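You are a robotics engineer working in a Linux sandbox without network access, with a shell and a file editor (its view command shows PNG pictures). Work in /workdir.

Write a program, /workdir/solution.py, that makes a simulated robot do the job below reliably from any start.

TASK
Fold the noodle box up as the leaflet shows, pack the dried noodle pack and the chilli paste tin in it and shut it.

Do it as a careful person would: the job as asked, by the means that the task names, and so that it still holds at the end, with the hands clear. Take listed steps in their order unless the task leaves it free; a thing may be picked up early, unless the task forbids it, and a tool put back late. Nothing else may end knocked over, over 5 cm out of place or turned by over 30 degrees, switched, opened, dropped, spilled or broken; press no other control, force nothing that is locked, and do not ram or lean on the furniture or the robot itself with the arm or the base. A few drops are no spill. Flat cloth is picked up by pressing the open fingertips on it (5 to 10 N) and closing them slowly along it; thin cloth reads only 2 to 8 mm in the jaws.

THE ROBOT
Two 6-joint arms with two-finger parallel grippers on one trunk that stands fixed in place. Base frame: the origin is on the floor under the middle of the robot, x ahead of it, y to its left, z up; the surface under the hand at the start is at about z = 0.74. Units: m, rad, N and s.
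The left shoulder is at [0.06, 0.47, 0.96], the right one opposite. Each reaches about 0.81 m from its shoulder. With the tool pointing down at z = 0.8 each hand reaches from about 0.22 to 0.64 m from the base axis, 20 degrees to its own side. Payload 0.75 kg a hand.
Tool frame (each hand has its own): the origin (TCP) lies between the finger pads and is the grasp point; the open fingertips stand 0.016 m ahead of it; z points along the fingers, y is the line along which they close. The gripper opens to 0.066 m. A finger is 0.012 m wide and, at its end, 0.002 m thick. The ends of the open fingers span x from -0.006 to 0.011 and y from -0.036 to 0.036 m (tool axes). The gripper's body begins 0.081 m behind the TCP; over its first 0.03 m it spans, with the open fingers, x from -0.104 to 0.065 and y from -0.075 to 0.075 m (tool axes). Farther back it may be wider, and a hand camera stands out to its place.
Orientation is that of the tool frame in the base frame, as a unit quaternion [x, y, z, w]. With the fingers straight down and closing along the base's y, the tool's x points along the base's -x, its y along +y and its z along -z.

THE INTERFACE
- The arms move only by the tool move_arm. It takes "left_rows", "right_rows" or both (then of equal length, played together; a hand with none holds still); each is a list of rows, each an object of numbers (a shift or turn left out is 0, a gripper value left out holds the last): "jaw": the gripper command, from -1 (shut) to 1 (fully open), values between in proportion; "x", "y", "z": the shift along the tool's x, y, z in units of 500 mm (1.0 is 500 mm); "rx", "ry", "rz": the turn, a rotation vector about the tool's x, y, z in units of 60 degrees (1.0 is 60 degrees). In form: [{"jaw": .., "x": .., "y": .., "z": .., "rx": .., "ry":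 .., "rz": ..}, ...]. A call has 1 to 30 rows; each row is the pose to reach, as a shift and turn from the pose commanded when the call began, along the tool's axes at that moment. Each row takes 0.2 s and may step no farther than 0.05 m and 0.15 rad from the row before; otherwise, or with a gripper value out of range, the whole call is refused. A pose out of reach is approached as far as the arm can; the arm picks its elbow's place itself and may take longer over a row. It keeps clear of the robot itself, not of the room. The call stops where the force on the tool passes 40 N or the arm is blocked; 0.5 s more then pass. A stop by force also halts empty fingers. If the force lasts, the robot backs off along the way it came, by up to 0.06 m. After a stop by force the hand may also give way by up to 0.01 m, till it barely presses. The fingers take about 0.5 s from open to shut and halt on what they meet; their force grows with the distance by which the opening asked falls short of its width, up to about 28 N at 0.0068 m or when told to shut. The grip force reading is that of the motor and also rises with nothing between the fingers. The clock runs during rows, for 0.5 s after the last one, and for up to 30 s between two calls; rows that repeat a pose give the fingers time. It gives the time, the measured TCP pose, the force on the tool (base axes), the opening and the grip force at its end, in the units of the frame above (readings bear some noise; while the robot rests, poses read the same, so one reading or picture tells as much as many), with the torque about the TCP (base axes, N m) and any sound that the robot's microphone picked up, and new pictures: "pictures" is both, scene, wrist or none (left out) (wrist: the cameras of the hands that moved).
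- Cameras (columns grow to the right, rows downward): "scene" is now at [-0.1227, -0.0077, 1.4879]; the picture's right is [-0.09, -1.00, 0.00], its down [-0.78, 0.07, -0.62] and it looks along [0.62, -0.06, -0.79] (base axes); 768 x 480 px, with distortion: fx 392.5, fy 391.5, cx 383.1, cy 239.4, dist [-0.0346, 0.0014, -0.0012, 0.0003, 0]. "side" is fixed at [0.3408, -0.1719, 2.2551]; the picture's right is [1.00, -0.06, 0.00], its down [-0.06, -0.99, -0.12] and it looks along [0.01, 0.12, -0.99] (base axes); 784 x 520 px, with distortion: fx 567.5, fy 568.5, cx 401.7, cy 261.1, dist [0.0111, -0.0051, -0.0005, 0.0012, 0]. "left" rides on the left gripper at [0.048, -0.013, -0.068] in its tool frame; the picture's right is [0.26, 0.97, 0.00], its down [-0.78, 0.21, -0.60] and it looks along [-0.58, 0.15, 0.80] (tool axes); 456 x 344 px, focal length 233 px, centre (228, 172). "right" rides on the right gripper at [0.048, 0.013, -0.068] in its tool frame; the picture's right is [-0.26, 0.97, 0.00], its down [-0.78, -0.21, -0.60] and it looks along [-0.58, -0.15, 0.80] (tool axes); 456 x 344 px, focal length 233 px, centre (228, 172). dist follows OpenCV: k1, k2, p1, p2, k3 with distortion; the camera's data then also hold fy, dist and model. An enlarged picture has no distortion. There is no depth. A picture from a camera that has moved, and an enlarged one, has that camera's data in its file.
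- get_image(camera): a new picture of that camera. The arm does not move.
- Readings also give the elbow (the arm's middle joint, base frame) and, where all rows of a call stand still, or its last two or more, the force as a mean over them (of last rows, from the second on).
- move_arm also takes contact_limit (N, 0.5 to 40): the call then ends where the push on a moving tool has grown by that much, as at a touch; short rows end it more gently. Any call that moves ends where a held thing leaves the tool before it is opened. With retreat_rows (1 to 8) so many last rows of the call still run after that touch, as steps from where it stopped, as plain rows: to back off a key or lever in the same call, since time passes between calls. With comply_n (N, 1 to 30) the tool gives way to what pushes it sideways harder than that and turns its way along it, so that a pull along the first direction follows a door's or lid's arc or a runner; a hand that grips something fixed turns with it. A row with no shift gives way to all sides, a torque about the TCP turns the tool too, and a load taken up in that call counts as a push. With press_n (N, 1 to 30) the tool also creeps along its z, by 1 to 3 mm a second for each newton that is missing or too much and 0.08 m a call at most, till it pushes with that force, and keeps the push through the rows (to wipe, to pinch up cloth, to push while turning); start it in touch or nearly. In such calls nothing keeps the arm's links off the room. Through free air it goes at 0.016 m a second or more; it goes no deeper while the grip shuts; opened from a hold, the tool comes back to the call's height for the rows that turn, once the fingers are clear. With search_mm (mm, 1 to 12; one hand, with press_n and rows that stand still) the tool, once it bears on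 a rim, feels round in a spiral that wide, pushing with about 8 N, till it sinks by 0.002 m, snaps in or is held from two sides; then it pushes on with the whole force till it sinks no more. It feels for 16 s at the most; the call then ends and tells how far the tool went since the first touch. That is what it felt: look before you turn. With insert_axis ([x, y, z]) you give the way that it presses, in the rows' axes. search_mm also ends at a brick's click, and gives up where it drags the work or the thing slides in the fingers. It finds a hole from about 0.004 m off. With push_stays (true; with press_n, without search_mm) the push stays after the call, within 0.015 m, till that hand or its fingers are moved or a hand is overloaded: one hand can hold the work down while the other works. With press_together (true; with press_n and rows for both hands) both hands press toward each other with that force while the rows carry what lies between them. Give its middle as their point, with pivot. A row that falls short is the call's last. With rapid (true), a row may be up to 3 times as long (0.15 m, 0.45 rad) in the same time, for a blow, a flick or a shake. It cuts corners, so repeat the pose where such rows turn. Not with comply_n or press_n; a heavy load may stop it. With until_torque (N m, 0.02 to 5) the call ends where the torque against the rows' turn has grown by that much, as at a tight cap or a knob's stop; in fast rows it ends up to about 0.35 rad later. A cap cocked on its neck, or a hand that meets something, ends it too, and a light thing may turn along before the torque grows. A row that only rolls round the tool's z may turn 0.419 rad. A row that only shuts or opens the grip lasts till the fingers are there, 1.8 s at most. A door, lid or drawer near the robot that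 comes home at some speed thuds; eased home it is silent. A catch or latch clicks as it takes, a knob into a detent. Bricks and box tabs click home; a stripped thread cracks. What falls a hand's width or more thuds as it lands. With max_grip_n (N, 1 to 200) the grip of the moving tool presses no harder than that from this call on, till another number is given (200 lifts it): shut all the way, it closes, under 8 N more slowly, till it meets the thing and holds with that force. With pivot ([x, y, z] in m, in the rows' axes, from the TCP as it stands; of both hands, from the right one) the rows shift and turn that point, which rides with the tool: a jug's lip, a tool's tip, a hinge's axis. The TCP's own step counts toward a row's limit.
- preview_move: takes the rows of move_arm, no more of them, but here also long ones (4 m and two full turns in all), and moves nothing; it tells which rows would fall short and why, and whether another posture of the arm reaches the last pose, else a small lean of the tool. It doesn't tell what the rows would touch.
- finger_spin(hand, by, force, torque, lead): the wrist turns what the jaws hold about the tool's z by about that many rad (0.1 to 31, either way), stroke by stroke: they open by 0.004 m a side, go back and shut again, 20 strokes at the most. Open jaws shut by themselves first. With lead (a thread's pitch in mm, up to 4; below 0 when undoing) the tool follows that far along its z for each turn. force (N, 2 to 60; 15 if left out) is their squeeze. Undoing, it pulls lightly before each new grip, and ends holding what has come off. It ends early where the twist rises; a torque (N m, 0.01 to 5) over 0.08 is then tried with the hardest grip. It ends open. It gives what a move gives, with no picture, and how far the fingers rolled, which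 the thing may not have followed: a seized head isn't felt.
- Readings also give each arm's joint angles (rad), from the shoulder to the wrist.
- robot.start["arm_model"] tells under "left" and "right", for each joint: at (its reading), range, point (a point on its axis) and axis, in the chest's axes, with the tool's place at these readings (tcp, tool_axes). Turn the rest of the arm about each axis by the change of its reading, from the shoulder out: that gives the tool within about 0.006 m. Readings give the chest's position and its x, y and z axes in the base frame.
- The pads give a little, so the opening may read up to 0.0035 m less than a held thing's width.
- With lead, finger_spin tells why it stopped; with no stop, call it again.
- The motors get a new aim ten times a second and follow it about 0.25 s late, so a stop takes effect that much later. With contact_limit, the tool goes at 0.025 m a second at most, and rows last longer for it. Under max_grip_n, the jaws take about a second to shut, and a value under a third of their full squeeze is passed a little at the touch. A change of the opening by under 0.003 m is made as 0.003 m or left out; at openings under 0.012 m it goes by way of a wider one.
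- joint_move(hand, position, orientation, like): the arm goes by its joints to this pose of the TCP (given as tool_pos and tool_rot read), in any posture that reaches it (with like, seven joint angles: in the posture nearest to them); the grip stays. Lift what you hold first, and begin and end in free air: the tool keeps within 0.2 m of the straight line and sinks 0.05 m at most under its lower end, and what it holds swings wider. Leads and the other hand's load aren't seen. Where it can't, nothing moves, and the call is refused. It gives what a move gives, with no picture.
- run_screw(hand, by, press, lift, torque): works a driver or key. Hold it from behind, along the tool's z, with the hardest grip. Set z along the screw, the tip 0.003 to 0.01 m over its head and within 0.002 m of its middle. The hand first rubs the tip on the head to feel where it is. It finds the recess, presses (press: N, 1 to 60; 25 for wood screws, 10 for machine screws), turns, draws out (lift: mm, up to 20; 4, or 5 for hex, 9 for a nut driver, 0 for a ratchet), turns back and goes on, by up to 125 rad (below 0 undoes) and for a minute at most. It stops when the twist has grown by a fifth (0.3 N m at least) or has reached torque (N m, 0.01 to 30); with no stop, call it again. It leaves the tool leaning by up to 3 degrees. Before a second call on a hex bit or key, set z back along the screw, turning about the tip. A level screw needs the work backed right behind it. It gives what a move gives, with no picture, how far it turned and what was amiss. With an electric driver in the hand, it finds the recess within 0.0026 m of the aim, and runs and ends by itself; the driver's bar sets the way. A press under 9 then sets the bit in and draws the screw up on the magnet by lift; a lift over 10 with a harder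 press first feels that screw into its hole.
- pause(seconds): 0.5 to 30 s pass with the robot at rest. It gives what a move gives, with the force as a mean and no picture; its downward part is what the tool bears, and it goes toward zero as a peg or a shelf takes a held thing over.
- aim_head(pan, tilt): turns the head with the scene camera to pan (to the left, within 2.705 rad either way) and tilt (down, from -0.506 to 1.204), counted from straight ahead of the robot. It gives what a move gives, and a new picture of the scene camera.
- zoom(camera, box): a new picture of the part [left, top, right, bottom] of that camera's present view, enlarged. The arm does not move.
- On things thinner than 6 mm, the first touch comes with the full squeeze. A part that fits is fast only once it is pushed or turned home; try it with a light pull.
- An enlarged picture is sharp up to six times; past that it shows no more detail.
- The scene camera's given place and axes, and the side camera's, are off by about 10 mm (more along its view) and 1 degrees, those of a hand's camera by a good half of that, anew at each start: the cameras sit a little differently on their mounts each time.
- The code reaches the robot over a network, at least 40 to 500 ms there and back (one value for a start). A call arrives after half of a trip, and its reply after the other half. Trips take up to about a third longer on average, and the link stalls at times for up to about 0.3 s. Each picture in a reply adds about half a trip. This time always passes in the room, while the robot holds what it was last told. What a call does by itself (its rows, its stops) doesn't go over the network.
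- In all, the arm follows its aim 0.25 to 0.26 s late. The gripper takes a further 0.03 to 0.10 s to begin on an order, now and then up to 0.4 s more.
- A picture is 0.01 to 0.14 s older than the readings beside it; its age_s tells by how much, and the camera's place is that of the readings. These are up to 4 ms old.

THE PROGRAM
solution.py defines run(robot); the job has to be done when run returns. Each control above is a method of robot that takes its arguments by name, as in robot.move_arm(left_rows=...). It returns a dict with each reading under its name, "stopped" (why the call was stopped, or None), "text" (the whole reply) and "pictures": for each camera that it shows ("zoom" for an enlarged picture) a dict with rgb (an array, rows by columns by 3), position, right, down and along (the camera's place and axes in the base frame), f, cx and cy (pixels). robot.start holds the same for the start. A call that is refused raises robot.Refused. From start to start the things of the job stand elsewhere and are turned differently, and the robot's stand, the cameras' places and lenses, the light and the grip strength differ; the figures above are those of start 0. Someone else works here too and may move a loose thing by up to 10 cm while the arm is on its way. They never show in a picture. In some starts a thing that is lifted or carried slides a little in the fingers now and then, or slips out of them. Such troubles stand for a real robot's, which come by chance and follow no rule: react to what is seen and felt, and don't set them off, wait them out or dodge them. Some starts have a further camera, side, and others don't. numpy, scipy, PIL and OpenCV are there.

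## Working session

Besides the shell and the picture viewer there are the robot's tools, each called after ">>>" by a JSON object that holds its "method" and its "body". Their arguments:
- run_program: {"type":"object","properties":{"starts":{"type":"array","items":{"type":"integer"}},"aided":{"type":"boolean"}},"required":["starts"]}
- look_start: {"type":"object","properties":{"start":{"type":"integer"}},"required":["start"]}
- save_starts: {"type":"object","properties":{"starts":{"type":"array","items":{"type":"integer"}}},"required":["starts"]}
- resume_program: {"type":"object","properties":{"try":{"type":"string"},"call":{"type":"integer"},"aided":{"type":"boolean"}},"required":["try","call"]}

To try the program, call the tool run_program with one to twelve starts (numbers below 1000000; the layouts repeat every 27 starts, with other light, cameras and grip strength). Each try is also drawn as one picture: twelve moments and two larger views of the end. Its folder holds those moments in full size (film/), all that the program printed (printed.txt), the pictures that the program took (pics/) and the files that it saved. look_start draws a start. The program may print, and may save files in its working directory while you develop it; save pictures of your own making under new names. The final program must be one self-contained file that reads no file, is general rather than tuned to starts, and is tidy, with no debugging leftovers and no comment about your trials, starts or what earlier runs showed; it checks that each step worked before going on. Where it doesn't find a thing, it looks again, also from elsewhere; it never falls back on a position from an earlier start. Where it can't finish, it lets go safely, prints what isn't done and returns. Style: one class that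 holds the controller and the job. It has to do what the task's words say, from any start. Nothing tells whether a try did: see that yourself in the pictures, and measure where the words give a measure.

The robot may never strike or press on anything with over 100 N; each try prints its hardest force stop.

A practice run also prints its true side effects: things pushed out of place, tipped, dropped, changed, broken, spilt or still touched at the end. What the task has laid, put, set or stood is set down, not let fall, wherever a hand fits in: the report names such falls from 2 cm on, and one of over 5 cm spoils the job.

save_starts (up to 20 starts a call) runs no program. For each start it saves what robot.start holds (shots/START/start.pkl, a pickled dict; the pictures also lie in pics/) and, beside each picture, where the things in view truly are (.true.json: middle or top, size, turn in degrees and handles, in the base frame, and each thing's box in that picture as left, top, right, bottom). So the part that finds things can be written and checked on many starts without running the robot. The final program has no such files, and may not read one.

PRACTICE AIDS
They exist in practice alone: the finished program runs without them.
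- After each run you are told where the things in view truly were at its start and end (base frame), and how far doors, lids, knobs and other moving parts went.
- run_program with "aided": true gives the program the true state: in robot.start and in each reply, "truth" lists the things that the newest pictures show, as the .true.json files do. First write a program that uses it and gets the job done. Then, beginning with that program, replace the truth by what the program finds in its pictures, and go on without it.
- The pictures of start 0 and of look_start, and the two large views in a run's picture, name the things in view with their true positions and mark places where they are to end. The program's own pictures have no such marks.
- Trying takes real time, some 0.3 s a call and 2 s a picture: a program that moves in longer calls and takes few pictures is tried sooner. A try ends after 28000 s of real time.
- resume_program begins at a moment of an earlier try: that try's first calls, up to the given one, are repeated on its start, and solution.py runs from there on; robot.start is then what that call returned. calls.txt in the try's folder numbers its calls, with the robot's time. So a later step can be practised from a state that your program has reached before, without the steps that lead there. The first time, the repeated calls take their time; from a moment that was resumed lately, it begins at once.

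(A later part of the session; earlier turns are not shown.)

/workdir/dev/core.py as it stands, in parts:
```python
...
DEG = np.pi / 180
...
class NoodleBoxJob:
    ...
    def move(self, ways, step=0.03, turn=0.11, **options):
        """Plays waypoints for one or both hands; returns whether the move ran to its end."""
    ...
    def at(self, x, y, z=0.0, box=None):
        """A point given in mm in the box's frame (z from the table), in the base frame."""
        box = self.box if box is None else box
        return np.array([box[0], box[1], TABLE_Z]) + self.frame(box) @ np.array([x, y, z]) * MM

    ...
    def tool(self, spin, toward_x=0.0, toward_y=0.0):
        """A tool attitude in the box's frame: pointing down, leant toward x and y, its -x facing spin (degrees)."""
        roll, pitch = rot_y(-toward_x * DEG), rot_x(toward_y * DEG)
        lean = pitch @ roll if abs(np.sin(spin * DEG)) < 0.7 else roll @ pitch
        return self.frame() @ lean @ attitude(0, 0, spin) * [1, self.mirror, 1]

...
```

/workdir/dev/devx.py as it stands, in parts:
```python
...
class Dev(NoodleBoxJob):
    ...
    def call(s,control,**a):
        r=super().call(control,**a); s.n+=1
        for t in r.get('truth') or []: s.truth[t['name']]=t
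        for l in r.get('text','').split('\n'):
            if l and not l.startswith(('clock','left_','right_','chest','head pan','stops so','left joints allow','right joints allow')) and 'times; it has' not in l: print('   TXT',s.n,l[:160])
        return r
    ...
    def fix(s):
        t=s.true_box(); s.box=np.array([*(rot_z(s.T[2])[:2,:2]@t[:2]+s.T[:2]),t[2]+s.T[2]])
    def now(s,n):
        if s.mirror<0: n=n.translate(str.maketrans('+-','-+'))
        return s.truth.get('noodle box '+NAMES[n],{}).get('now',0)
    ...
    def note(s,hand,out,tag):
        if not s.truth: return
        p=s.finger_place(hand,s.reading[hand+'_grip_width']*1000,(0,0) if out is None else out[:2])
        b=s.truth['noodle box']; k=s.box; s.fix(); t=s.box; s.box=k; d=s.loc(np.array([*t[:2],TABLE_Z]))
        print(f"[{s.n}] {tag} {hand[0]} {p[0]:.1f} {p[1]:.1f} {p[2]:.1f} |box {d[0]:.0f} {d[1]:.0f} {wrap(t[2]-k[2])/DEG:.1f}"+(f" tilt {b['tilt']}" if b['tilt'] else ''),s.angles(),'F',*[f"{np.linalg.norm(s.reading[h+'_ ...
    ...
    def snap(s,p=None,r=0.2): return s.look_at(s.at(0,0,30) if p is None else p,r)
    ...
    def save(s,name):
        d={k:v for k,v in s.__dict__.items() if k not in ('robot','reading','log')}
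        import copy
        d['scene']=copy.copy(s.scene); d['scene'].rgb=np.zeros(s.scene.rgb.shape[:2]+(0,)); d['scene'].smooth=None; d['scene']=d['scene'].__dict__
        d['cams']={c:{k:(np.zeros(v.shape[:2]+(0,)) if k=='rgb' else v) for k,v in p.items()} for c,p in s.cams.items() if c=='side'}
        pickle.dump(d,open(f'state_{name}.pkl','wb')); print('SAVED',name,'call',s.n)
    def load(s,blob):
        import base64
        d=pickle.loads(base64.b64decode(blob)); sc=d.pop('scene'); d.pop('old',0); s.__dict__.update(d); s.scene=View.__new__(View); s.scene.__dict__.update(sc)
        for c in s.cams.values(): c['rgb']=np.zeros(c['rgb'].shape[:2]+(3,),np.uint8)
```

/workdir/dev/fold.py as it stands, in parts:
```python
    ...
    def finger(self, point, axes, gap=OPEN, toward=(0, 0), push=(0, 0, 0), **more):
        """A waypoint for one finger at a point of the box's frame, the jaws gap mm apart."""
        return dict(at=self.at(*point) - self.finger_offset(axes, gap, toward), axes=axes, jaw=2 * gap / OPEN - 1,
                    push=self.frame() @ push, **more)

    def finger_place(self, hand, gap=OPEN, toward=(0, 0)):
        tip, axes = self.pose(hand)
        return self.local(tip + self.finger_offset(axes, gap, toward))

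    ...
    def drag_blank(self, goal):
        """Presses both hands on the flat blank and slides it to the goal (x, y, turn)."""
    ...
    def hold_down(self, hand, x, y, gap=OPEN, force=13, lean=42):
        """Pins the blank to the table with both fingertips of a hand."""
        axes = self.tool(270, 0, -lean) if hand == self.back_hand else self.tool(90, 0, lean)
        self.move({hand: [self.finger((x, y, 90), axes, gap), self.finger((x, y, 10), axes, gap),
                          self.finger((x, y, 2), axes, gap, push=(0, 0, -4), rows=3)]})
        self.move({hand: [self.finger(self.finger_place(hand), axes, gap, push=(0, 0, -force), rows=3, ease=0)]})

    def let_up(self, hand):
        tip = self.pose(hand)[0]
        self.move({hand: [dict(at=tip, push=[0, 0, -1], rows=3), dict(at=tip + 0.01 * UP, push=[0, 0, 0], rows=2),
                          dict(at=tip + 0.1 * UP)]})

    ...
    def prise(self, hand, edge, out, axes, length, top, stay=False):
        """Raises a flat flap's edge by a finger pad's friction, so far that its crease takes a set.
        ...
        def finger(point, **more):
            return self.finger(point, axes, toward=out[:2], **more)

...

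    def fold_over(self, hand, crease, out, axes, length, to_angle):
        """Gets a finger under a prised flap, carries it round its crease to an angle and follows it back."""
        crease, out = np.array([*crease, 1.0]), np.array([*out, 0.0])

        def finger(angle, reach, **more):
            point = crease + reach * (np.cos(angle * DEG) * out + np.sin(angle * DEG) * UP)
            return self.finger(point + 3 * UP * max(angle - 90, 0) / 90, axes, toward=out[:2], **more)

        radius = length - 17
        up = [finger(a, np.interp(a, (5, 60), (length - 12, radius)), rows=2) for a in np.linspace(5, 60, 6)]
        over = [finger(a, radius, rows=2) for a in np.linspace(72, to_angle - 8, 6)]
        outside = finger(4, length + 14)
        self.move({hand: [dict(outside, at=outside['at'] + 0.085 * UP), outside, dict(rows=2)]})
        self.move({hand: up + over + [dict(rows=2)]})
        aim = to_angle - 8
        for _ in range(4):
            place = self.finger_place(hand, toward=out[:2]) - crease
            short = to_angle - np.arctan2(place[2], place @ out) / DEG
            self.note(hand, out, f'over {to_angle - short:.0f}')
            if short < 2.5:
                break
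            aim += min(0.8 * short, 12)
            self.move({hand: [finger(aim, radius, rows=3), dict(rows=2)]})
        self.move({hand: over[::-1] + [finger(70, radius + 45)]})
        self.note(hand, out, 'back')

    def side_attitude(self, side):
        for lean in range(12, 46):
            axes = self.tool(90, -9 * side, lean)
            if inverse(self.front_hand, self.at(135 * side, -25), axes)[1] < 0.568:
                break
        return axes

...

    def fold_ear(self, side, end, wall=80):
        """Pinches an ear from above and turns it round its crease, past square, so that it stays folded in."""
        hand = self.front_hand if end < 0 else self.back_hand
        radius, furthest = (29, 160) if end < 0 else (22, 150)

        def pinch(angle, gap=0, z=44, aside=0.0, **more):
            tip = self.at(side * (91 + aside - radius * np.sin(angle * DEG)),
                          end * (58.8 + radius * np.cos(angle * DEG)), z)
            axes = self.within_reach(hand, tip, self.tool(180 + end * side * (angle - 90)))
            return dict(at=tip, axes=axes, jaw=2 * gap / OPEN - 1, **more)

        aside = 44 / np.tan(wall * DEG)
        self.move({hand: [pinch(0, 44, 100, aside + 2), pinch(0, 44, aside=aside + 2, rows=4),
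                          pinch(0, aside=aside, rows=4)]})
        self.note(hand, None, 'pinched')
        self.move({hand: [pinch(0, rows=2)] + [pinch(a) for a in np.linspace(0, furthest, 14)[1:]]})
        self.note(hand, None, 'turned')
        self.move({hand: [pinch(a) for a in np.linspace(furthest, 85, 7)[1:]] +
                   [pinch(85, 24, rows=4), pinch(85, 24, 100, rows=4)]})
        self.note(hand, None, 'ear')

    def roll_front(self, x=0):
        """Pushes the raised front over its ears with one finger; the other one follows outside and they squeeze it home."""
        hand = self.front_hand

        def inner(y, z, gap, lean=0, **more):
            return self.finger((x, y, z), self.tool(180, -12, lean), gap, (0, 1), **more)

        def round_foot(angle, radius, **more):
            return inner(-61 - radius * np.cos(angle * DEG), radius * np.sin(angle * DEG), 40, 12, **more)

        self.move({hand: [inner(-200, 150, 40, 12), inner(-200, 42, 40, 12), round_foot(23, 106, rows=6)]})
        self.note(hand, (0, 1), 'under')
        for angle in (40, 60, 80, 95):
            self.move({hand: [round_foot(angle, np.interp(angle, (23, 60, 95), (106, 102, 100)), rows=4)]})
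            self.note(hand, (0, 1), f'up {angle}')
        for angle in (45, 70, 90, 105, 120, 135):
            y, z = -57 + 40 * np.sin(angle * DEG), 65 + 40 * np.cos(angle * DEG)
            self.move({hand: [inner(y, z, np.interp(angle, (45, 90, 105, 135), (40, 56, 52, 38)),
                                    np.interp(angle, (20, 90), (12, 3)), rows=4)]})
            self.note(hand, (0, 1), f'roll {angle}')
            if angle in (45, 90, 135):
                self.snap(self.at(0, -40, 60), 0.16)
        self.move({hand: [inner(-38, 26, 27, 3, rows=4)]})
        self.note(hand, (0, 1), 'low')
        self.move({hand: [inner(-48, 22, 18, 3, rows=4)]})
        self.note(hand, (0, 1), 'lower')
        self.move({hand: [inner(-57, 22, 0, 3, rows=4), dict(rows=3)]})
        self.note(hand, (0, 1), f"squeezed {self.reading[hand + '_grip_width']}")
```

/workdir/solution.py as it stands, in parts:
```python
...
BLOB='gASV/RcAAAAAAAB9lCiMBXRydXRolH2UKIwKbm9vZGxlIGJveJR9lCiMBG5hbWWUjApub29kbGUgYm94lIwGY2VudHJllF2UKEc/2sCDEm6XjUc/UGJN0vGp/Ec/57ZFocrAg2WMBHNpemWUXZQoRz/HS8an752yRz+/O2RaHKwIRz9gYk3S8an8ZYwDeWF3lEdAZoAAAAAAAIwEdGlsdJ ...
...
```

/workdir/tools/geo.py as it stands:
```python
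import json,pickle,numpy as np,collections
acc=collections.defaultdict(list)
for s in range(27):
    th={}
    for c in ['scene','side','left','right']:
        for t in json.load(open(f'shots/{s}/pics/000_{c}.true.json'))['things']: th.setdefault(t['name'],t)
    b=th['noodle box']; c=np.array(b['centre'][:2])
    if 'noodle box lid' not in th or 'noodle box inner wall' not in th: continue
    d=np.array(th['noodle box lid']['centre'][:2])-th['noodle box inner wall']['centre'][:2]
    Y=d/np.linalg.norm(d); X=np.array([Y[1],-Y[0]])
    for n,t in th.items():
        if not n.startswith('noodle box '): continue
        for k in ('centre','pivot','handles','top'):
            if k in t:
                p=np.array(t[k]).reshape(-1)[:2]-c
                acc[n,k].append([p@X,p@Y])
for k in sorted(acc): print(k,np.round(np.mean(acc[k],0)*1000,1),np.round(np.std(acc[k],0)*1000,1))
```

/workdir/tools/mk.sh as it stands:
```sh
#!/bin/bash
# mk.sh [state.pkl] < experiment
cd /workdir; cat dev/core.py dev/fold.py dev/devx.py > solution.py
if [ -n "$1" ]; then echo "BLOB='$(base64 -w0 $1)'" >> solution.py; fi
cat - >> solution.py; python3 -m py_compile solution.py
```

View /workdir/tmp/sheet.jpg

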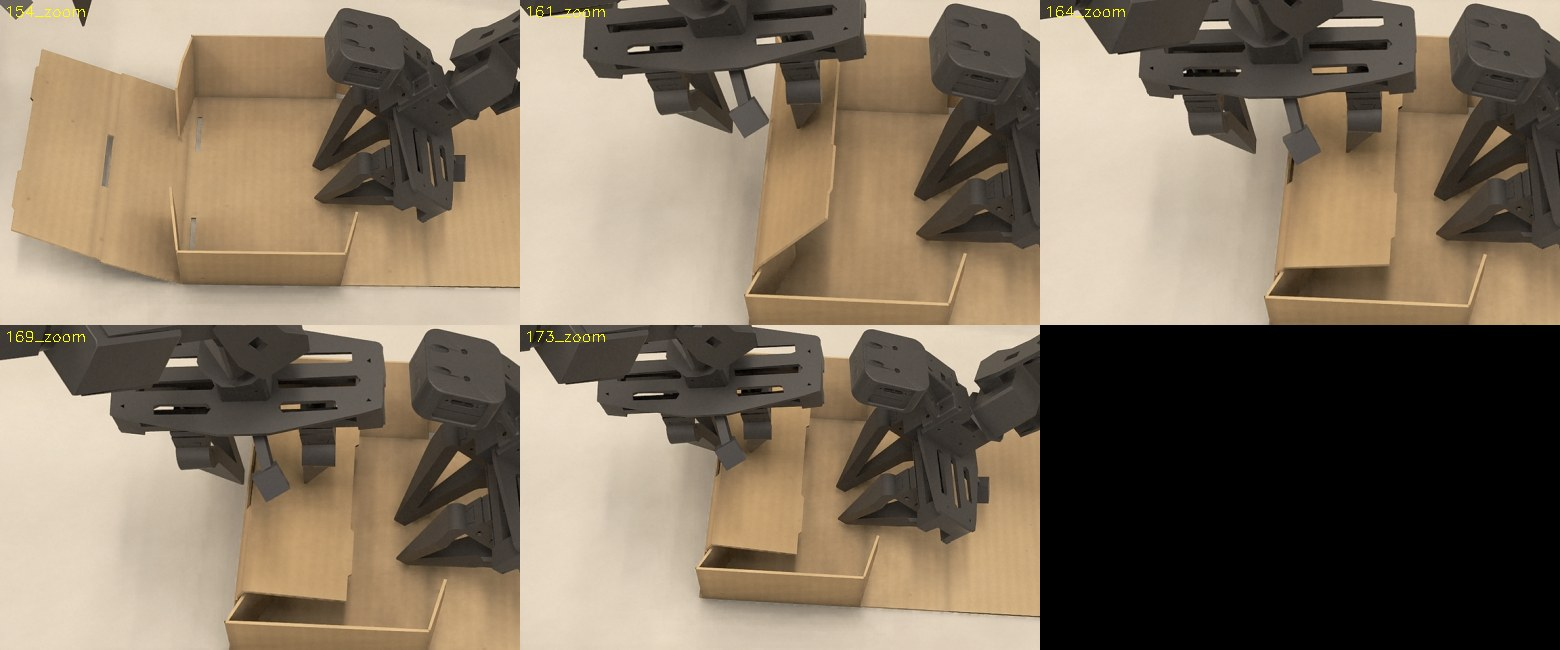

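```bash
cd /workdir; python3 - <<'E'
s=open('dev/fold.py').read()
s=s.replace("def fold_over(self, hand, crease, out, axes, length, to_angle):","def fold_over(self, hand, crease, out, axes, length, to_angle, dwell=0):")
s=s.replace("""        self.move({hand: over[::-1] + [finger(70, radius + 45)]})
""","""        if dwell:
            self.call('pause', seconds=dwell)
            self.note(hand, out, 'dwelt')
        self.move({hand: over[::-1] + [finger(70, radius + 45)]})
""")
open('dev/fold.py','w').write(s)
E
cat > tmp/e.py <<'E'
def run(robot):
    s=Dev(robot); s.load(BLOB); s.fix()
    A,B=s.front_hand,s.back_hand
    s.fold_over(A,(-91,-30),(-1,0),s.side_attitude(-1),62,143,10); s.fix()
    s.fold_over(A,(91,-30),(1,0),s.side_attitude(1),62,143,30); s.fix()
    for k in range(4):
        s.call('pause',seconds=30); print(s.now('side-'),s.now('side+'))
    f=lambda a,r=45,**m: s.finger((91+r*np.cos(a*DEG),-30,1+r*np.sin(a*DEG)+3*max(a-90,0)/90),s.side_attitude(1),toward=(1,0),**m)
    for k in range(3):
        s.move({A:[f(60,90),f(60)]+[f(a,rows=2) for a in (80,100,120,135,143)]+[dict(rows=2)]}); print('at',s.now('side+'))
        s.call('pause',seconds=30)
        s.move({A:[f(a,rows=2) for a in (120,100,80,60)]+[f(60,90)]}); print('rest',s.now('side+'))
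E
tools/mk.sh runs/029_start6/state_prised.pkl < tmp/e.py
```

```text
(no output)
```

>>> {"method": "resume_program", "body": {"try": "029_start6", "call": 60, "aided": true}}

```text
start 6: the program ran to its end; ended at 456 s after 23 calls; force stops 0; side effects: noodle box back is still touched; picture: runs/035_start6/film.png
truly, at the start (base frame, m): noodle box middle [0.42, -0.045, 0.741], turned 170.0 degrees; dried noodle pack middle [0.367, 0.402, 0.749], turned 80.0 degrees; noodle box inside top [0.419, -0.047, 0.742], turned 170.0 degrees; chilli paste tin middle [0.459, -0.44, 0.748], turned -48.0 degrees; noodle box right front ear middle [0.314, 0.061, 0.741], turned to -0.0 degrees (shut 90.0, open 0.0); noodle box lid middle [0.389, -0.226, 0.741], turned to 0.0 degrees (shut 90.0, open 0.0); noodle box front wall middle [0.435, 0.046, 0.741], turned to -0.0 degrees (shut 90.0, open 0.0); noodle box wall top middle [0.441, 0.081, 0.741], turned to -0.0 degrees (shut 90.0, open 0.0); noodle box inner wall middle [0.447, 0.115, 0.741], turned to -0.0 degrees (shut 90.0, open 0.0); noodle box right side middle [0.299, -0.024, 0.741], turned to 0.0 degrees (shut 90.0, open 0.0); noodle box lid tongue middle [0.377, -0.296, 0.741], turned to 0.0 degrees (shut 90.0, open 0.0); noodle box back wall middle [0.404, -0.137, 0.741], turned to -0.0 degrees (shut 90.0, open 0.0); noodle box right back ear middle [0.28, -0.097, 0.741], turned to 0.0 degrees (shut 90.0, open 0.0); noodle box left back ear middle [0.535, -0.14, 0.741], turned to 0.0 degrees (shut 90.0, open 0.0); noodle box left front ear middle [0.554, 0.02, 0.741], turned to -0.0 degrees (shut 90.0, open 0.0); noodle box left side middle [0.54, -0.065, 0.741], turned to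 0.0 degrees (shut 90.0, open 0.0)
truly, at the end (base frame, m): noodle box middle [0.414, 0.077, 0.741], turned 180.0 degrees; dried noodle pack middle [0.367, 0.402, 0.749], turned 80.0 degrees; noodle box inside top [0.414, 0.074, 0.742], turned 180.0 degrees; chilli paste tin middle [0.459, -0.44, 0.748], turned -48.0 degrees; noodle box back wall middle [0.413, -0.017, 0.741], turned to 0.0 degrees (shut 90.0, open 0.0); noodle box right side middle [0.321, 0.077, 0.772], turned to 86.9 degrees (shut 90.0, open 0.0); noodle box lid middle [0.413, -0.108, 0.741], turned to 0.1 degrees (shut 90.0, open 0.0); noodle box right front ear middle [0.322, 0.163, 0.772], turned to -0.9 degrees (shut 90.0, open 0.0); noodle box right back ear middle [0.321, 0.002, 0.779], turned to 0.0 degrees (shut 90.0, open 0.0); noodle box left back ear middle [0.508, 0.001, 0.779], turned to 0.0 degrees (shut 90.0, open 0.0); noodle box left side middle [0.508, 0.076, 0.772], turned to 84.2 degrees (shut 90.0, open 0.0); noodle box front wall middle [0.415, 0.169, 0.741], turned to -0.0 degrees (shut 90.0, open 0.0); noodle box lid tongue middle [0.412, -0.178, 0.741], turned to 0.3 degrees (shut 90.0, open 0.0); noodle box wall top middle [0.415, 0.204, 0.741], turned to 0.3 degrees (shut 90.0, open 0.0); noodle box inner wall middle [0.415, 0.238, 0.741], turned to -0.1 degrees (shut 90.0, open 0.0); noodle box left front ear middle [0.509, 0.162, 0.772], turned to -0.8 degrees (shut 90.0, open 0.0)
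truly, parts that move: noodle box right front ear turns from 90 (shut) to 0 (open) degrees: -0 at the start, -9.5 to -0 on the way, -0.9 at the end; noodle box lid turns from 90 (shut) to 0 (open) degrees: 0 at the start, 0 to 0.1 on the way, 0.1 at the end; noodle box front wall turns from 90 (shut) to 0 (open) degrees: -0 at the start, -0 to 0.1 on the way, -0 at the end; noodle box wall top turns from 90 (shut) to 0 (open) degrees: -0 at the start, -0 to 0.5 on the way, 0.3 at the end; noodle box inner wall turns from 90 (shut) to 0 (open) degrees: -0 at the start, -0.1 to -0 on the way, -0.1 at the end; noodle box right side turns from 90 (shut) to 0 (open) degrees: 0 at the start, 0 to 145.7 on the way, 86.9 at the end; noodle box lid tongue turns from 90 (shut) to 0 (open) degrees: 0 at the start, 0 to 0.4 on the way, 0.3 at the end; noodle box back wall turns from 90 (shut) to 0 (open) degrees: -0 at the start, -0 to -0 on the way, 0 at the end
[62] over 128 l -62.5 -33.2 36.9 |box 4 -2 1.5 S-=127 S+=17 F 10 20
[63] over 141 l -56.3 -32.9 29.3 |box 4 -2 1.5 S-=140 F-=-1.7 F 4 17
[64] dwelt l -55.3 -33.0 27.8 |box 4 -2 1.5 S-=143 F-=-5 F 2 20
[65] back l -120.8 -30.2 83.9 |box 4 -2 1.5 S-=84 F-=-1.1 F 6 19
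[67] over 131 l 61.6 -27.0 35.2 |box -1 1 -0.3 S+=132 F 9 18
[68] over 141 l 55.8 -26.9 29.3 |box -1 1 -0.3 S+=143 F+=-4.0 F 8 19
[69] dwelt l 54.2 -26.5 28.0 |box -1 1 -0.3 S+=146 F+=-10 F 3 18
[70] back l 122.9 -27.8 86.5 |box -1 1 -0.3 S+=87 F+=-1.1 F 9 20
84.4 86.9
84.3 86.9
84.3 86.8
84.3 86.8
at 141.1
rest 86.9
at 139.1
rest 86.9
at 141.2
rest 86.9
```

```bash
cd /workdir; python3 - <<'E'
s=open('dev/fold.py').read()
s=s.replace("radius, furthest = (29, 160) if end < 0 else (22, 150)","radius, furthest = (29, 135) if end < 0 else (22, 150)")
s=s.replace("def fold_ear(self, side, end, wall=80):","def fold_ear(self, side, end, wall=87):")
s=s.replace("""        self.note(hand, None, 'pinched')
""","")
s=s.replace("""        self.note(hand, None, 'turned')
""","""        self.call('pause', seconds=6)
        self.note(hand, None, 'turned')
""")
s=s[:s.index("    def roll_front")]
s+='''    def raise_front(self):
        hand = self.front_hand
        if not self.prise(hand, (-10, -191.7), (0, -1), self.tool(180, -10, 9), 125, 25, True):
            return False
        axes, x = self.aim[hand][1], self.finger_place(hand, toward=(0, -1))[0]

        def finger(angle, radius, **more):
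            return self.finger((x, -61.2 - radius * np.cos(angle * DEG), radius * np.sin(angle * DEG)), axes,
                               toward=(0, -1), **more)

        self.move({hand: [finger(a, np.interp(a, (18, 26, 48), (116, 119, 122)), rows=3) for a in np.linspace(18, 85, 9)]})
        self.call('pause', seconds=6)
        self.note(hand, (0, -1), 'carried')
        self.move({hand: [finger(70, 122, rows=3), finger(55, 124, rows=3), finger(40, 126, rows=3), finger(40, 160)]})
        self.note(hand, (0, -1), 'free')
        return True

    def roll_front(self, x=0):
        """Pushes the raised front over its ears with one finger; the other one follows outside and they squeeze it home."""
        hand = self.front_hand

        def inner(y, z, gap, lean, **more):
            return self.finger((x, y, z), self.tool(180, -10, lean), gap, (0, 1), **more)

        def under_edge(angle, radius=127, **more):
            lean = np.interp(angle, (40, 90), (40, 24))
            return inner(-61.2 - radius * np.cos(angle * DEG) + 28 * np.sin((lean - 24) * DEG),
                         radius * np.sin(angle * DEG) - 25 * np.cos((lean - 24) * DEG), 36, lean, **more)

        def over_top(angle, **more):
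            y, z = -57 + 37 * np.sin(angle * DEG), 66 + 37 * np.cos(angle * DEG)
            lean = np.interp(angle, (95, 135), (24, 6))
            return inner(y, z, max(np.interp(angle, (0, 80), (36, 0)) * 0 + (y + 61) / np.cos(lean * DEG), 36 * (angle < 90)), lean, **more)

        self.move({hand: [under_edge(30, 160), under_edge(26, rows=4)]})
        for angle in (50, 70, 90):
            self.move({hand: [under_edge(angle - 10, rows=3), under_edge(angle, rows=3)]})
            self.note(hand, (0, 1), f'up {angle}')
        for angle in (20, 45, 70, 90, 105, 120, 135):
            if not self.move({hand: [over_top(angle, rows=4)]}):
                return
            self.note(hand, (0, 1), f'roll {angle}')
            if angle in (90, 135):
                self.snap(self.at(0, -40, 60), 0.16)
        self.move({hand: [inner(-39, 28, 23, 3, rows=4)]})
        self.note(hand, (0, 1), 'low')
        self.move({hand: [inner(-47, 24, 15, 3, rows=4)]})
        self.note(hand, (0, 1), 'lower')
        self.move({hand: [inner(-57, 24, 0, 3, rows=4), dict(rows=3)]})
        self.note(hand, (0, 1), f"squeezed {self.reading[hand + '_grip_width']}")
'''
open('dev/fold.py','w').write(s)
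E
cat > tmp/e.py <<'E'
def run(robot):
    s=Dev(robot); s.load(BLOB); s.fix()
    A,B=s.front_hand,s.back_hand
    for side in (-1,1):
        s.fold_over(A,(91*side,-30),(side,0),s.side_attitude(side),62,145,10); s.fix()
    for side in (1,-1):
        s.fold_ear(side,-1); s.fix()
    s.let_up(B); s.fix()
    s.drag_blank(np.array([s.box[0],0.0,np.pi])); s.fix()
    s.hold_down(A,0,-92); s.fix()
    for side in (1,-1):
        s.fold_ear(side,1); s.fix()
    s.let_up(A); s.move({A:[s.finger((-10,-200,120),s.tool(180,-12,9),toward=(0,-1))]})
    s.hold_down(B,0,45,30,13,45); s.fix(); s.save('held')
    for k in range(4):
        if s.raise_front(): break
        s.fix()
    else: return
    s.fix(); s.snap(); s.save('raised')
    s.roll_front()
    s.snap(); s.save('rolled')
E
tools/mk.sh runs/029_start6/state_prised.pkl < tmp/e.py; python3 tools/dry.py runs/029_start6/state_prised.pkl
```

```text
!! 73 ['fold_ear'] arms: 19 d405/d405
!! 87 ['fold_ear'] arms: 18 d405/d405
!! 89 ['fold_ear'] arms: 19 d405/d405
!! 120 ['roll_front'] arms: 10 rail/d405
!! 121 ['roll_front'] arms: 7 rail/d405
!! 122 ['roll_front'] arms: 9 rail/d405
!! 123 ['roll_front'] arms: 13 rail/d405
```

>>> {"method": "resume_program", "body": {"try": "029_start6", "call": 60, "aided": true}}

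```text
start 6: the program ran to its end; ended at 398 s after 70 calls; force stops 0; side effects: noodle box is still touched; noodle box front is still touched; noodle box roll is still touched; picture: runs/036_start6/film.png
truly, at the start (base frame, m): noodle box middle [0.42, -0.045, 0.741], turned 170.0 degrees; dried noodle pack middle [0.367, 0.402, 0.749], turned 80.0 degrees; noodle box inside top [0.419, -0.047, 0.742], turned 170.0 degrees; chilli paste tin middle [0.459, -0.44, 0.748], turned -48.0 degrees; noodle box right front ear middle [0.314, 0.061, 0.741], turned to -0.0 degrees (shut 90.0, open 0.0); noodle box lid middle [0.389, -0.226, 0.741], turned to 0.0 degrees (shut 90.0, open 0.0); noodle box front wall middle [0.435, 0.046, 0.741], turned to -0.0 degrees (shut 90.0, open 0.0); noodle box wall top middle [0.441, 0.081, 0.741], turned to -0.0 degrees (shut 90.0, open 0.0); noodle box inner wall middle [0.447, 0.115, 0.741], turned to -0.0 degrees (shut 90.0, open 0.0); noodle box right side middle [0.299, -0.024, 0.741], turned to 0.0 degrees (shut 90.0, open 0.0); noodle box lid tongue middle [0.377, -0.296, 0.741], turned to 0.0 degrees (shut 90.0, open 0.0); noodle box back wall middle [0.404, -0.137, 0.741], turned to -0.0 degrees (shut 90.0, open 0.0); noodle box right back ear middle [0.28, -0.097, 0.741], turned to 0.0 degrees (shut 90.0, open 0.0); noodle box left back ear middle [0.535, -0.14, 0.741], turned to 0.0 degrees (shut 90.0, open 0.0); noodle box left front ear middle [0.554, 0.02, 0.741], turned to -0.0 degrees (shut 90.0, open 0.0); noodle box left side middle [0.54, -0.065, 0.741], turned to 0.0 degrees (shut 90.0, open 0.0)
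truly, at the end (base frame, m): noodle box middle [0.423, -0.001, 0.741], turned -179.0 degrees; dried noodle pack middle [0.367, 0.402, 0.749], turned 80.0 degrees; noodle box inside top [0.423, -0.004, 0.742], turned -179.0 degrees; chilli paste tin middle [0.459, -0.44, 0.748], turned -48.0 degrees; noodle box wall top middle [0.422, 0.03, 0.799], turned to 18.3 degrees (shut 90.0, open 0.0); noodle box inner wall middle [0.423, 0.005, 0.824], turned to 0.9 degrees (shut 90.0, open 0.0); noodle box back wall middle [0.425, -0.094, 0.741], turned to 0.2 degrees (shut 90.0, open 0.0); noodle box front wall middle [0.422, 0.047, 0.769], turned to 116.4 degrees (shut 90.0, open 0.0); noodle box left front ear middle [0.513, 0.041, 0.777], turned to 134.6 degrees (shut 90.0, open 0.0); noodle box left back ear middle [0.523, -0.057, 0.781], turned to 88.8 degrees (shut 90.0, open 0.0); noodle box right back ear middle [0.326, -0.064, 0.781], turned to 83.6 degrees (shut 90.0, open 0.0); noodle box right front ear middle [0.33, 0.036, 0.777], turned to 134.7 degrees (shut 90.0, open 0.0); noodle box left side middle [0.531, 0.002, 0.767], turned to 56.9 degrees (shut 90.0, open 0.0); noodle box right side middle [0.315, -0.004, 0.767], turned to 57.0 degrees (shut 90.0, open 0.0); noodle box lid middle [0.427, -0.185, 0.741], turned to -0.1 degrees (shut 90.0, open 0.0); noodle box lid tongue middle [0.429, -0.255, 0.741], turned to 0.9 degrees (shut 90.0, open 0.0)
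truly, parts that move: noodle box right front ear turns from 90 (shut) to 0 (open) degrees: -0 at the start, -12.6 to 155.8 on the way, 134.7 at the end; noodle box lid turns from 90 (shut) to 0 (open) degrees: 0 at the start, -0.1 to 0.1 on the way, -0.1 at the end; noodle box front wall turns from 90 (shut) to 0 (open) degrees: -0 at the start, -0.1 to 129.9 on the way, 116.4 at the end; noodle box wall top turns from 90 (shut) to 0 (open) degrees: -0 at the start, -0 to 18.3 on the way, 18.3 at the end; noodle box inner wall turns from 90 (shut) to 0 (open) degrees: -0 at the start, -0.1 to 11.8 on the way, 0.9 at the end; noodle box right side turns from 90 (shut) to 0 (open) degrees: 0 at the start, 0 to 147.2 on the way, 57 at the end; noodle box lid tongue turns from 90 (shut) to 0 (open) degrees: 0 at the start, 0 to 1.1 on the way, 0.9 at the end; noodle box back wall turns from 90 (shut) to 0 (open) degrees: -0 at the start, -0.2 to 0.2 on the way, 0.2 at the end
5.5 |box 4 -2 1.2 S-=87 F-=-1.1 F 5 19
[68] over 132 l 60.7 -27.2 34.9 |box -1 1 0.0 S+=134 F 9 20
[69] over 142 l 55.2 -27.1 29.3 |box -1 1 0.0 S+=144 F+=-5 F 8 18
[70] over 144 l 54.2 -27.2 27.9 |box -1 1 0.0 S+=146 F+=-9 F 8 20
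[71] dwelt l 53.6 -27.1 26.9 |box -1 1 0.0 S+=147 F+=-13 F 7 19
[72] back l 122.0 -31.1 85.0 |box -1 1 0.0 S+=88 F+=-1.1 F 7 20
[76] turned l 69.7 -34.9 46.2 |box 0 0 0.0 S+=89 F+=136 F 1 19
[77] ear l 61.8 -62.1 100.1 |box 0 -1 0.0 F+=80 F 5 17
[80] turned l -69.1 -34.2 48.3 |box -0 1 0.0 S-=90 F-=134 F 8 19
[81] ear l -61.0 -62.8 98.7 |box -0 1 -0.3 S-=87 F-=78 F 4 19
drag [array([-3.943 , -4.4777]), array([-0.9962,  2.9451])]
drag [array([-3.4408, -3.0637]), array([-1.3475,  4.4249])]
[91] turned r 76.8 42.1 45.5 |box -2 -1 0.6 B+=142 F 21 11
[92] ear r 70.0 60.7 97.8 |box -2 -1 0.6 B+=84 F 20 5
[95] turned r -81.1 40.1 49.2 |box 0 0 0.3 S-=92 B-=151 F 20 11
[96] ear r -62.8 61.8 97.0 |box -1 -1 0.6 S-=88 B-=89 F 19 6
SAVED held call 100
[104] off l -5.4 -188.6 8.9 |box 0 1 0.0 FW=2.4 WT=1.3 F 6 19
[108] off l -6.5 -187.2 9.0 |box 0 1 0.0 WT=2.9 IW=2.7 F 8 21
[109] up 13.8 l -6.7 -183.8 26.0 |box 0 2 0.0 FW=6 WT=7 IW=7 F 6 21
[111] carried l -9.4 -74.6 122.5 |box -1 2 -0.3 S-=79 S+=81 F-=86 F+=87 FW=76 F 8 21
[112] free l -5.9 -182.4 101.7 |box -1 2 -0.3 F-=78 F+=80 FW=40 WT=1.3 IW=1.3 F 9 21
SAVED raised call 113
[115] up 50 l -1.4 -137.3 73.4 |box 0 0 0.0 FW=50 F 5 20
[116] up 70 l -0.9 -102.5 94.8 |box 0 0 0.0 S-=77 S+=79 F-=83 F+=84 FW=67 WT=3.8 IW=3.3 F 8 20
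[117] up 90 l -2.2 -64.0 103.3 |box 0 0 0.0 F-=89 F+=89 FW=86 WT=5 F 9 21
[118] roll 20 l -2.2 -48.5 102.6 |box 0 0 0.0 F-=100 F+=102 FW=93 WT=9 IW=7 F 10 20
[119] roll 45 l -3.0 -31.6 97.5 |box 0 0 0.0 S+=77 F-=124 F+=124 FW=99 WT=15 IW=12 F 6 21
[120] roll 70 l -3.6 -21.6 84.9 |box 0 0 0.0 S-=68 S+=68 F-=137 F+=137 FW=112 WT=9 IW=7 F 9 20
[121] roll 90 l -3.2 -17.7 72.9 |box 0 0 0.0 S-=67 S+=67 F-=145 F+=146 FW=119 F 6 21
[123] roll 105 l -3.6 -19.2 62.2 |box 0 0 0.0 S-=64 S+=64 F-=153 F+=154 FW=125 WT=7 IW=3.2 F 8 21
[124] roll 120 l -3.9 -18.8 57.8 |box 0 0 0.0 S-=62 S+=62 F-=156 F+=156 FW=128 WT=3.6 IW=1.4 F 9 20
[125] roll 135 l -2.9 -21.6 53.1 |box 0 0 0.0 S-=60 S+=60 F-=151 F+=151 F 9 20
[127] low l -1.2 -18.8 50.7 |box 0 0 0.0 F-=156 F+=156 FW=130 WT=4.9 F 12 18
[128] lower l -0.5 -23.3 52.9 |box 0 0 0.2 S-=56 S+=56 F-=144 F+=144 FW=125 WT=13 F 19 20
[129] squeezed 0.0014 l -0.3 -31.6 57.7 |box 0 0 0.2 F-=135 F+=135 FW=116 WT=18 F 19 19
SAVED rolled call 130
```

```bash
cd /workdir; python3 - <<'E'
s=open('dev/fold.py').read()
s=s.replace("radius, furthest = (29, 135) if end < 0 else (22, 150)","radius, furthest = (29, 148) if end < 0 else (22, 150)")
s=s[:s.index("    def raise_front")]
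s+='''    def crease_roll(self):
        """Prises the inner wall and bends it up about the wall top's crease, so that it will roll over easily."""
        hand = self.front_hand
        if not self.prise(hand, (-10, -191.7), (0, -1), self.tool(180, -10, 9), 100, 22, True):
            return False
        axes, x = self.aim[hand][1], self.finger_place(hand, toward=(0, -1))[0]

        def finger(angle, radius, force=0.0, **more):
            return self.finger((x, -120 - radius * np.cos(angle * DEG), 8 + radius * np.sin(angle * DEG)), axes,
                               toward=(0, -1), push=(0, force, 0), **more)

        for a in np.linspace(20, 97, 8):
            self.move({hand: [finger(a, np.interp(a, (20, 60, 97), (64, 65, 62)), np.interp(a, (30, 80), (3, 1.2)), rows=3)]})
            self.note(hand, (0, -1), f'crease {a:.0f}')
        self.call('pause', seconds=8)
        self.note(hand, (0, -1), 'carried')
        self.move({hand: [finger(a, 62, rows=2) for a in (85, 70, 55, 40)] + [finger(40, 100)]})
        self.note(hand, (0, -1), 'free')
        return True

    def roll_front(self, x=0):
        """Pushes the raised front over its ears with one finger; the other one follows outside and they squeeze it home."""
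        hand = self.front_hand

        def inner(y, z, gap, lean, **more):
            return self.finger((x, y, z), self.tool(180, -10, lean), gap, (0, 1), **more)

        def round_foot(angle, **more):
            radius = np.interp(angle, (15, 45, 110), (108, 100, 94))
            return inner(-61.2 - radius * np.cos(angle * DEG), 2 + radius * np.sin(angle * DEG),
                         np.interp(angle, (20, 60, 110), (10, 40, 54)), np.interp(angle, (20, 70), (40, 30)), **more)

        def over_top(angle, **more):
            radius = np.interp(angle, (70, 100, 150), (42, 38, 36))
            y, z = -58 + radius * np.sin(angle * DEG), 65 + radius * np.cos(angle * DEG)
            lean = np.interp(angle, (80, 150), (30, 4))
            return inner(y, z, (y + 61) / np.cos(lean * DEG), lean, **more)

        self.move({hand: [inner(-205, 100, 10, 40), inner(-195, 24, 10, 40), round_foot(12, rows=4)]})
        self.note(hand, (0, 1), 'under')
        for angle in (30, 50, 70, 90, 110):
            self.move({hand: [round_foot(angle - 10, rows=3), round_foot(angle, rows=3)]})
            self.note(hand, (0, 1), f'up {angle}')
        for angle in (75, 90, 105, 120, 135, 150):
            if not self.move({hand: [over_top(angle, rows=4)]}):
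                return
            self.note(hand, (0, -1), f'roll {angle}')
            if angle in (90, 135):
                self.snap(self.at(0, -40, 60), 0.16)
        self.move({hand: [inner(-47, 26, 15, 3, rows=4)]})
        self.note(hand, (0, 1), 'lower')
        self.move({hand: [inner(-57, 26, 0, 3, rows=4), dict(rows=3)]})
        self.note(hand, (0, 1), f"squeezed {self.reading[hand + '_grip_width']}")
'''
open('dev/fold.py','w').write(s)
E
cat > tmp/e.py <<'E'
def run(robot):
    s=Dev(robot); s.load(BLOB); s.fix()
    A,B=s.front_hand,s.back_hand
    note=s.note; s.note=lambda *a:None
    for side in (-1,1):
        s.fold_over(A,(91*side,-30),(side,0),s.side_attitude(side),62,145,10); s.fix()
    for side in (1,-1):
        s.fold_ear(side,-1); s.fix()
    s.let_up(B); s.fix()
    s.drag_blank(np.array([s.box[0],0.0,np.pi])); s.fix()
    s.hold_down(A,0,-92); s.fix()
    for side in (1,-1):
        s.fold_ear(side,1); s.fix()
    s.let_up(A); s.move({A:[s.finger((-10,-200,120),s.tool(180,-12,9),toward=(0,-1))]})
    s.hold_down(B,0,45,30,13,45); s.fix(); s.save('held'); s.note=note
    for k in range(4):
        if s.crease_roll(): break
        s.fix()
    else: return
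    s.fix(); s.save('raised')
    s.roll_front()
    s.snap(); s.save('rolled')
E
tools/mk.sh runs/029_start6/state_prised.pkl < tmp/e.py; python3 tools/dry.py runs/029_start6/state_prised.pkl
```

```text
!! 73 ['fold_ear'] arms: 16 d405/d405
!! 75 ['fold_ear'] arms: 18 d405/d405
!! 87 ['fold_ear'] arms: 18 d405/d405
!! 89 ['fold_ear'] arms: 19 d405/d405
!! 127 ['roll_front'] arms: 15 rail/d405
!! 128 ['roll_front'] arms: 9 rail/d405
!! 130 ['roll_front'] arms: 12 rail/d405
```

>>> {"method": "resume_program", "body": {"try": "029_start6", "call": 60, "aided": true}}

```text
start 6: the program crashed; ended at 332 s after 40 calls; force stops 0; side effects: noodle box is still touched; picture: runs/037_start6/film.png
truly, at the start (base frame, m): noodle box middle [0.42, -0.045, 0.741], turned 170.0 degrees; dried noodle pack middle [0.367, 0.402, 0.749], turned 80.0 degrees; noodle box inside top [0.419, -0.047, 0.742], turned 170.0 degrees; chilli paste tin middle [0.459, -0.44, 0.748], turned -48.0 degrees; noodle box right front ear middle [0.314, 0.061, 0.741], turned to -0.0 degrees (shut 90.0, open 0.0); noodle box lid middle [0.389, -0.226, 0.741], turned to 0.0 degrees (shut 90.0, open 0.0); noodle box front wall middle [0.435, 0.046, 0.741], turned to -0.0 degrees (shut 90.0, open 0.0); noodle box wall top middle [0.441, 0.081, 0.741], turned to -0.0 degrees (shut 90.0, open 0.0); noodle box inner wall middle [0.447, 0.115, 0.741], turned to -0.0 degrees (shut 90.0, open 0.0); noodle box right side middle [0.299, -0.024, 0.741], turned to 0.0 degrees (shut 90.0, open 0.0); noodle box lid tongue middle [0.377, -0.296, 0.741], turned to 0.0 degrees (shut 90.0, open 0.0); noodle box back wall middle [0.404, -0.137, 0.741], turned to -0.0 degrees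 (shut 90.0, open 0.0); noodle box right back ear middle [0.28, -0.097, 0.741], turned to 0.0 degrees (shut 90.0, open 0.0); noodle box left back ear middle [0.535, -0.14, 0.741], turned to 0.0 degrees (shut 90.0, open 0.0); noodle box left front ear middle [0.554, 0.02, 0.741], turned to -0.0 degrees (shut 90.0, open 0.0); noodle box left side middle [0.54, -0.065, 0.741], turned to 0.0 degrees (shut 90.0, open 0.0)
truly, at the end (base frame, m): noodle box middle [0.422, 0.001, 0.741], turned -178.0 degrees; dried noodle pack middle [0.367, 0.402, 0.749], turned 80.0 degrees; noodle box inside top [0.422, -0.001, 0.742], turned -178.0 degrees; chilli paste tin middle [0.459, -0.44, 0.748], turned -48.0 degrees; noodle box back wall middle [0.424, -0.092, 0.741], turned to 0.2 degrees (shut 90.0, open 0.0); noodle box left back ear middle [0.5, -0.056, 0.779], turned to 88.3 degrees (shut 90.0, open 0.0); noodle box right back ear middle [0.347, -0.061, 0.779], turned to 83.4 degrees (shut 90.0, open 0.0); noodle box left side middle [0.514, 0.004, 0.772], turned to 87.8 degrees (shut 90.0, open 0.0); noodle box right side middle [0.33, -0.001, 0.772], turned to 88.3 degrees (shut 90.0, open 0.0); noodle box right front ear middle [0.355, 0.06, 0.773], turned to 87.4 degrees (shut 90.0, open 0.0); noodle box left front ear middle [0.485, 0.064, 0.773], turned to 85.5 degrees (shut 90.0, open 0.0); noodle box lid middle [0.426, -0.183, 0.741], turned to -0.0 degrees (shut 90.0, open 0.0); noodle box inner wall middle [0.417, 0.163, 0.742], turned to -0.1 degrees (shut 90.0, open 0.0); noodle box front wall middle [0.419, 0.094, 0.741], turned to -0.0 degrees (shut 90.0, open 0.0); noodle box wall top middle [0.418, 0.129, 0.741], turned to 0.9 degrees (shut 90.0, open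 0.0); noodle box lid tongue middle [0.428, -0.253, 0.741], turned to 1.1 degrees (shut 90.0, open 0.0)
truly, parts that move: noodle box right front ear turns from 90 (shut) to 0 (open) degrees: -0 at the start, -12.9 to 149.4 on the way, 87.4 at the end; noodle box lid turns from 90 (shut) to 0 (open) degrees: 0 at the start, 0 to 0.1 on the way, -0 at the end; noodle box front wall turns from 90 (shut) to 0 (open) degrees: -0 at the start, -0.1 to 0.1 on the way, -0 at the end; noodle box wall top turns from 90 (shut) to 0 (open) degrees: -0 at the start, -0 to 1 on the way, 0.9 at the end; noodle box inner wall turns from 90 (shut) to 0 (open) degrees: -0 at the start, -0.1 to -0 on the way, -0.1 at the end; noodle box right side turns from 90 (shut) to 0 (open) degrees: 0 at the start, 0 to 147.3 on the way, 88.3 at the end; noodle box lid tongue turns from 90 (shut) to 0 (open) degrees: 0 at the start, 0 to 1.2 on the way, 1.1 at the end; noodle box back wall turns from 90 (shut) to 0 (open) degrees: -0 at the start, -0.1 to 0.2 on the way, 0.2 at the end
drag [array([-3.7722, -4.3944]), array([-0.9374,  2.637 ])]
drag [array([-3.5587, -2.9272]), array([-1.5566,  4.2625])]
Traceback (most recent call last):
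  File "solution.py", line 814, in run
    s.hold_down(B,0,45,30,13,45); s.fix(); s.save('held'); s.note=note
                                           ~~~~~~^^^^^^^^
  File "solution.py", line 794, in save
    pickle.dump(d,open(f'state_{name}.pkl','wb')); print('SAVED',name,'call',s.n)
    ~~~~~~~~~~~^^^^^^^^^^^^^^^^^^^^^^^^^^^^^^^^^^
AttributeError: Can't get local object 'run.<locals>.<lambda>'
```

```bash
cd /workdir; sed -i 's/        if not s.truth: return/        if not s.truth or getattr(s,"quiet",0): return/' dev/devx.py
sed -i 's/note=s.note; s.note=lambda \*a:None/s.quiet=1/; s/s.save(.held.); s.note=note/s.quiet=0; s.save("held")/' tmp/e.py; sed -i "/print('drag'/d" dev/fold.py
tools/mk.sh runs/029_start6/state_prised.pkl < tmp/e.py
```

```text
(no output)
```

>>> {"method": "resume_program", "body": {"try": "029_start6", "call": 60, "aided": true}}

```text
start 6: the program ran to its end; ended at 404 s after 76 calls; force stops 0; side effects: noodle box is still touched; picture: runs/038_start6/film.png
truly, at the start (base frame, m): noodle box middle [0.42, -0.045, 0.741], turned 170.0 degrees; dried noodle pack middle [0.367, 0.402, 0.749], turned 80.0 degrees; noodle box inside top [0.419, -0.047, 0.742], turned 170.0 degrees; chilli paste tin middle [0.459, -0.44, 0.748], turned -48.0 degrees; noodle box right front ear middle [0.314, 0.061, 0.741], turned to -0.0 degrees (shut 90.0, open 0.0); noodle box lid middle [0.389, -0.226, 0.741], turned to 0.0 degrees (shut 90.0, open 0.0); noodle box front wall middle [0.435, 0.046, 0.741], turned to -0.0 degrees (shut 90.0, open 0.0); noodle box wall top middle [0.441, 0.081, 0.741], turned to -0.0 degrees (shut 90.0, open 0.0); noodle box inner wall middle [0.447, 0.115, 0.741], turned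 to -0.0 degrees (shut 90.0, open 0.0); noodle box right side middle [0.299, -0.024, 0.741], turned to 0.0 degrees (shut 90.0, open 0.0); noodle box lid tongue middle [0.377, -0.296, 0.741], turned to 0.0 degrees (shut 90.0, open 0.0); noodle box back wall middle [0.404, -0.137, 0.741], turned to -0.0 degrees (shut 90.0, open 0.0); noodle box right back ear middle [0.28, -0.097, 0.741], turned to 0.0 degrees (shut 90.0, open 0.0); noodle box left back ear middle [0.535, -0.14, 0.741], turned to 0.0 degrees (shut 90.0, open 0.0); noodle box left front ear middle [0.554, 0.02, 0.741], turned to -0.0 degrees (shut 90.0, open 0.0); noodle box left side middle [0.54, -0.065, 0.741], turned to 0.0 degrees (shut 90.0, open 0.0)
truly, at the end (base frame, m): noodle box middle [0.42, -0.001, 0.741], turned -179.0 degrees; dried noodle pack middle [0.367, 0.402, 0.749], turned 80.0 degrees; noodle box inside top [0.42, -0.004, 0.742], turned -179.0 degrees; chilli paste tin middle [0.459, -0.44, 0.748], turned -48.0 degrees; noodle box back wall middle [0.422, -0.095, 0.741], turned to 0.2 degrees (shut 90.0, open 0.0); noodle box front wall middle [0.418, 0.091, 0.741], turned to 0.0 degrees (shut 90.0, open 0.0); noodle box left front ear middle [0.484, 0.061, 0.773], turned to 85.8 degrees (shut 90.0, open 0.0); noodle box right front ear middle [0.354, 0.058, 0.773], turned to 87.2 degrees (shut 90.0, open 0.0); noodle box wall top middle [0.417, 0.125, 0.744], turned to 51.5 degrees (shut 90.0, open 0.0); noodle box right back ear middle [0.345, -0.063, 0.779], turned to 84.2 degrees (shut 90.0, open 0.0); noodle box left back ear middle [0.498, -0.059, 0.78], turned to 87.8 degrees (shut 90.0, open 0.0); noodle box inner wall middle [0.417, 0.144, 0.773], turned to 6.0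 degrees (shut 90.0, open 0.0); noodle box right side middle [0.328, -0.003, 0.772], turned to 88.2 degrees (shut 90.0, open 0.0); noodle box left side middle [0.513, 0.001, 0.772], turned to 87.0 degrees (shut 90.0, open 0.0); noodle box lid middle [0.424, -0.185, 0.741], turned to -0.1 degrees (shut 90.0, open 0.0); noodle box lid tongue middle [0.426, -0.256, 0.741], turned to 1.1 degrees (shut 90.0, open 0.0)
truly, parts that move: noodle box right front ear turns from 90 (shut) to 0 (open) degrees: -0 at the start, -12.9 to 149 on the way, 87.2 at the end; noodle box lid turns from 90 (shut) to 0 (open) degrees: 0 at the start, -0.1 to 0.1 on the way, -0.1 at the end; noodle box front wall turns from 90 (shut) to 0 (open) degrees: -0 at the start, -0.1 to 11.7 on the way, 0 at the end; noodle box wall top turns from 90 (shut) to 0 (open) degrees: -0 at the start, -0 to 107.6 on the way, 51.5 at the end; noodle box inner wall turns from 90 (shut) to 0 (open) degrees: -0 at the start, -0.1 to 18.7 on the way, 6 at the end; noodle box right side turns from 90 (shut) to 0 (open) degrees: 0 at the start, 0 to 147.3 on the way, 88.2 at the end; noodle box lid tongue turns from 90 (shut) to 0 (open) degrees: 0 at the start, 0 to 1.2 on the way, 1.1 at the end; noodle box back wall turns from 90 (shut) to 0 (open) degrees: -0 at the start, -0.3 to 0.2 on the way, 0.2 at the end
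SAVED held call 100
[104] off l -6.4 -189.0 9.0 |box 1 -0 0.0 S-=87 S+=88 F-=86 F+=87 B-=88 B+=84 FW=2.2 WT=1.5 F 7 20
[108] off l -4.8 -188.0 9.3 |box 0 1 0.2 IW=2.0 F 6 20
[109] up 13.0 l -4.6 -185.3 22.9 |box 0 1 0.0 FW=4.6 WT=7 IW=6 F 7 22
[110] crease 20 l -4.8 -181.0 29.2 |box 0 1 0.0 FW=0.4 WT=14 IW=14 F 6 21
[111] crease 31 l -5.0 -171.6 44.0 |box 0 1 0.0 WT=24 IW=18 F 5 21
[112] crease 42 l -4.6 -164.5 53.0 |box 0 1 0.0 FW=3.3 WT=30 F 5 20
[113] crease 53 l -3.5 -153.6 62.7 |box 0 1 0.0 FW=8 WT=36 F 5 21
[114] crease 64 l -3.1 -143.9 67.4 |box 0 1 0.0 FW=9 WT=44 F 10 21
[115] crease 75 l -3.1 -133.2 71.6 |box 0 1 0.0 FW=10 WT=52 F 11 20
[116] crease 86 l -3.4 -123.2 73.1 |box 0 1 0.0 WT=61 F 10 20
[117] crease 97 l -3.2 -110.2 70.8 |box 0 1 0.0 FW=9 WT=75 F 10 20
[118] carried l -3.5 -108.9 71.1 |box 0 1 0.0 WT=78 IW=17 F 6 19
[119] free l -4.5 -197.2 71.7 |box 0 1 0.0 FW=0.7 WT=44 IW=7 F 9 20
SAVED raised call 119
[120] under l -1.2 -166.4 25.8 |box 0 0 0.0  F 6 20
[121] up 30 l -1.9 -150.3 55.3 |box 0 0 0.0 FW=5 WT=52 F 5 20
[122] up 50 l -1.2 -126.6 78.4 |box 0 0 0.0 FW=12 WT=66 IW=11 F 5 21
[123] up 70 l -2.3 -95.8 94.7 |box 0 0 0.0 FW=7 WT=64 F 7 20
[124] up 90 l -2.6 -63.6 99.0 |box 0 0 0.0 FW=8 WT=84 IW=14 F 8 20
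[125] up 110 l -3.2 -30.8 92.5 |box 0 0 0.0 FW=10 WT=108 F 9 21
[126] roll 75 l -1.0 -59.2 53.2 |box 0 0 0.0 FW=0.0 WT=52 IW=6 F 7 21
[127] roll 90 l -1.8 -59.3 47.3 |box 0 0 0.0  F 9 21
[129] roll 105 l -0.7 -60.7 42.0 |box 0 0 0.0  F 8 20
[130] roll 120 l -0.7 -60.4 38.5 |box 0 0 0.0  F 10 21
[131] roll 135 l -0.9 -60.9 35.3 |box 0 0 0.0  F 9 20
[133] roll 150 l -0.5 -62.0 32.9 |box 0 0 0.0  F 10 20
[134] lower l -0.5 -47.4 25.1 |box 0 0 0.0  F 4 21
[135] squeezed 0.0 l -0.1 -56.8 24.0 |box 0 0 0.0  F 13 20
SAVED rolled call 136
```

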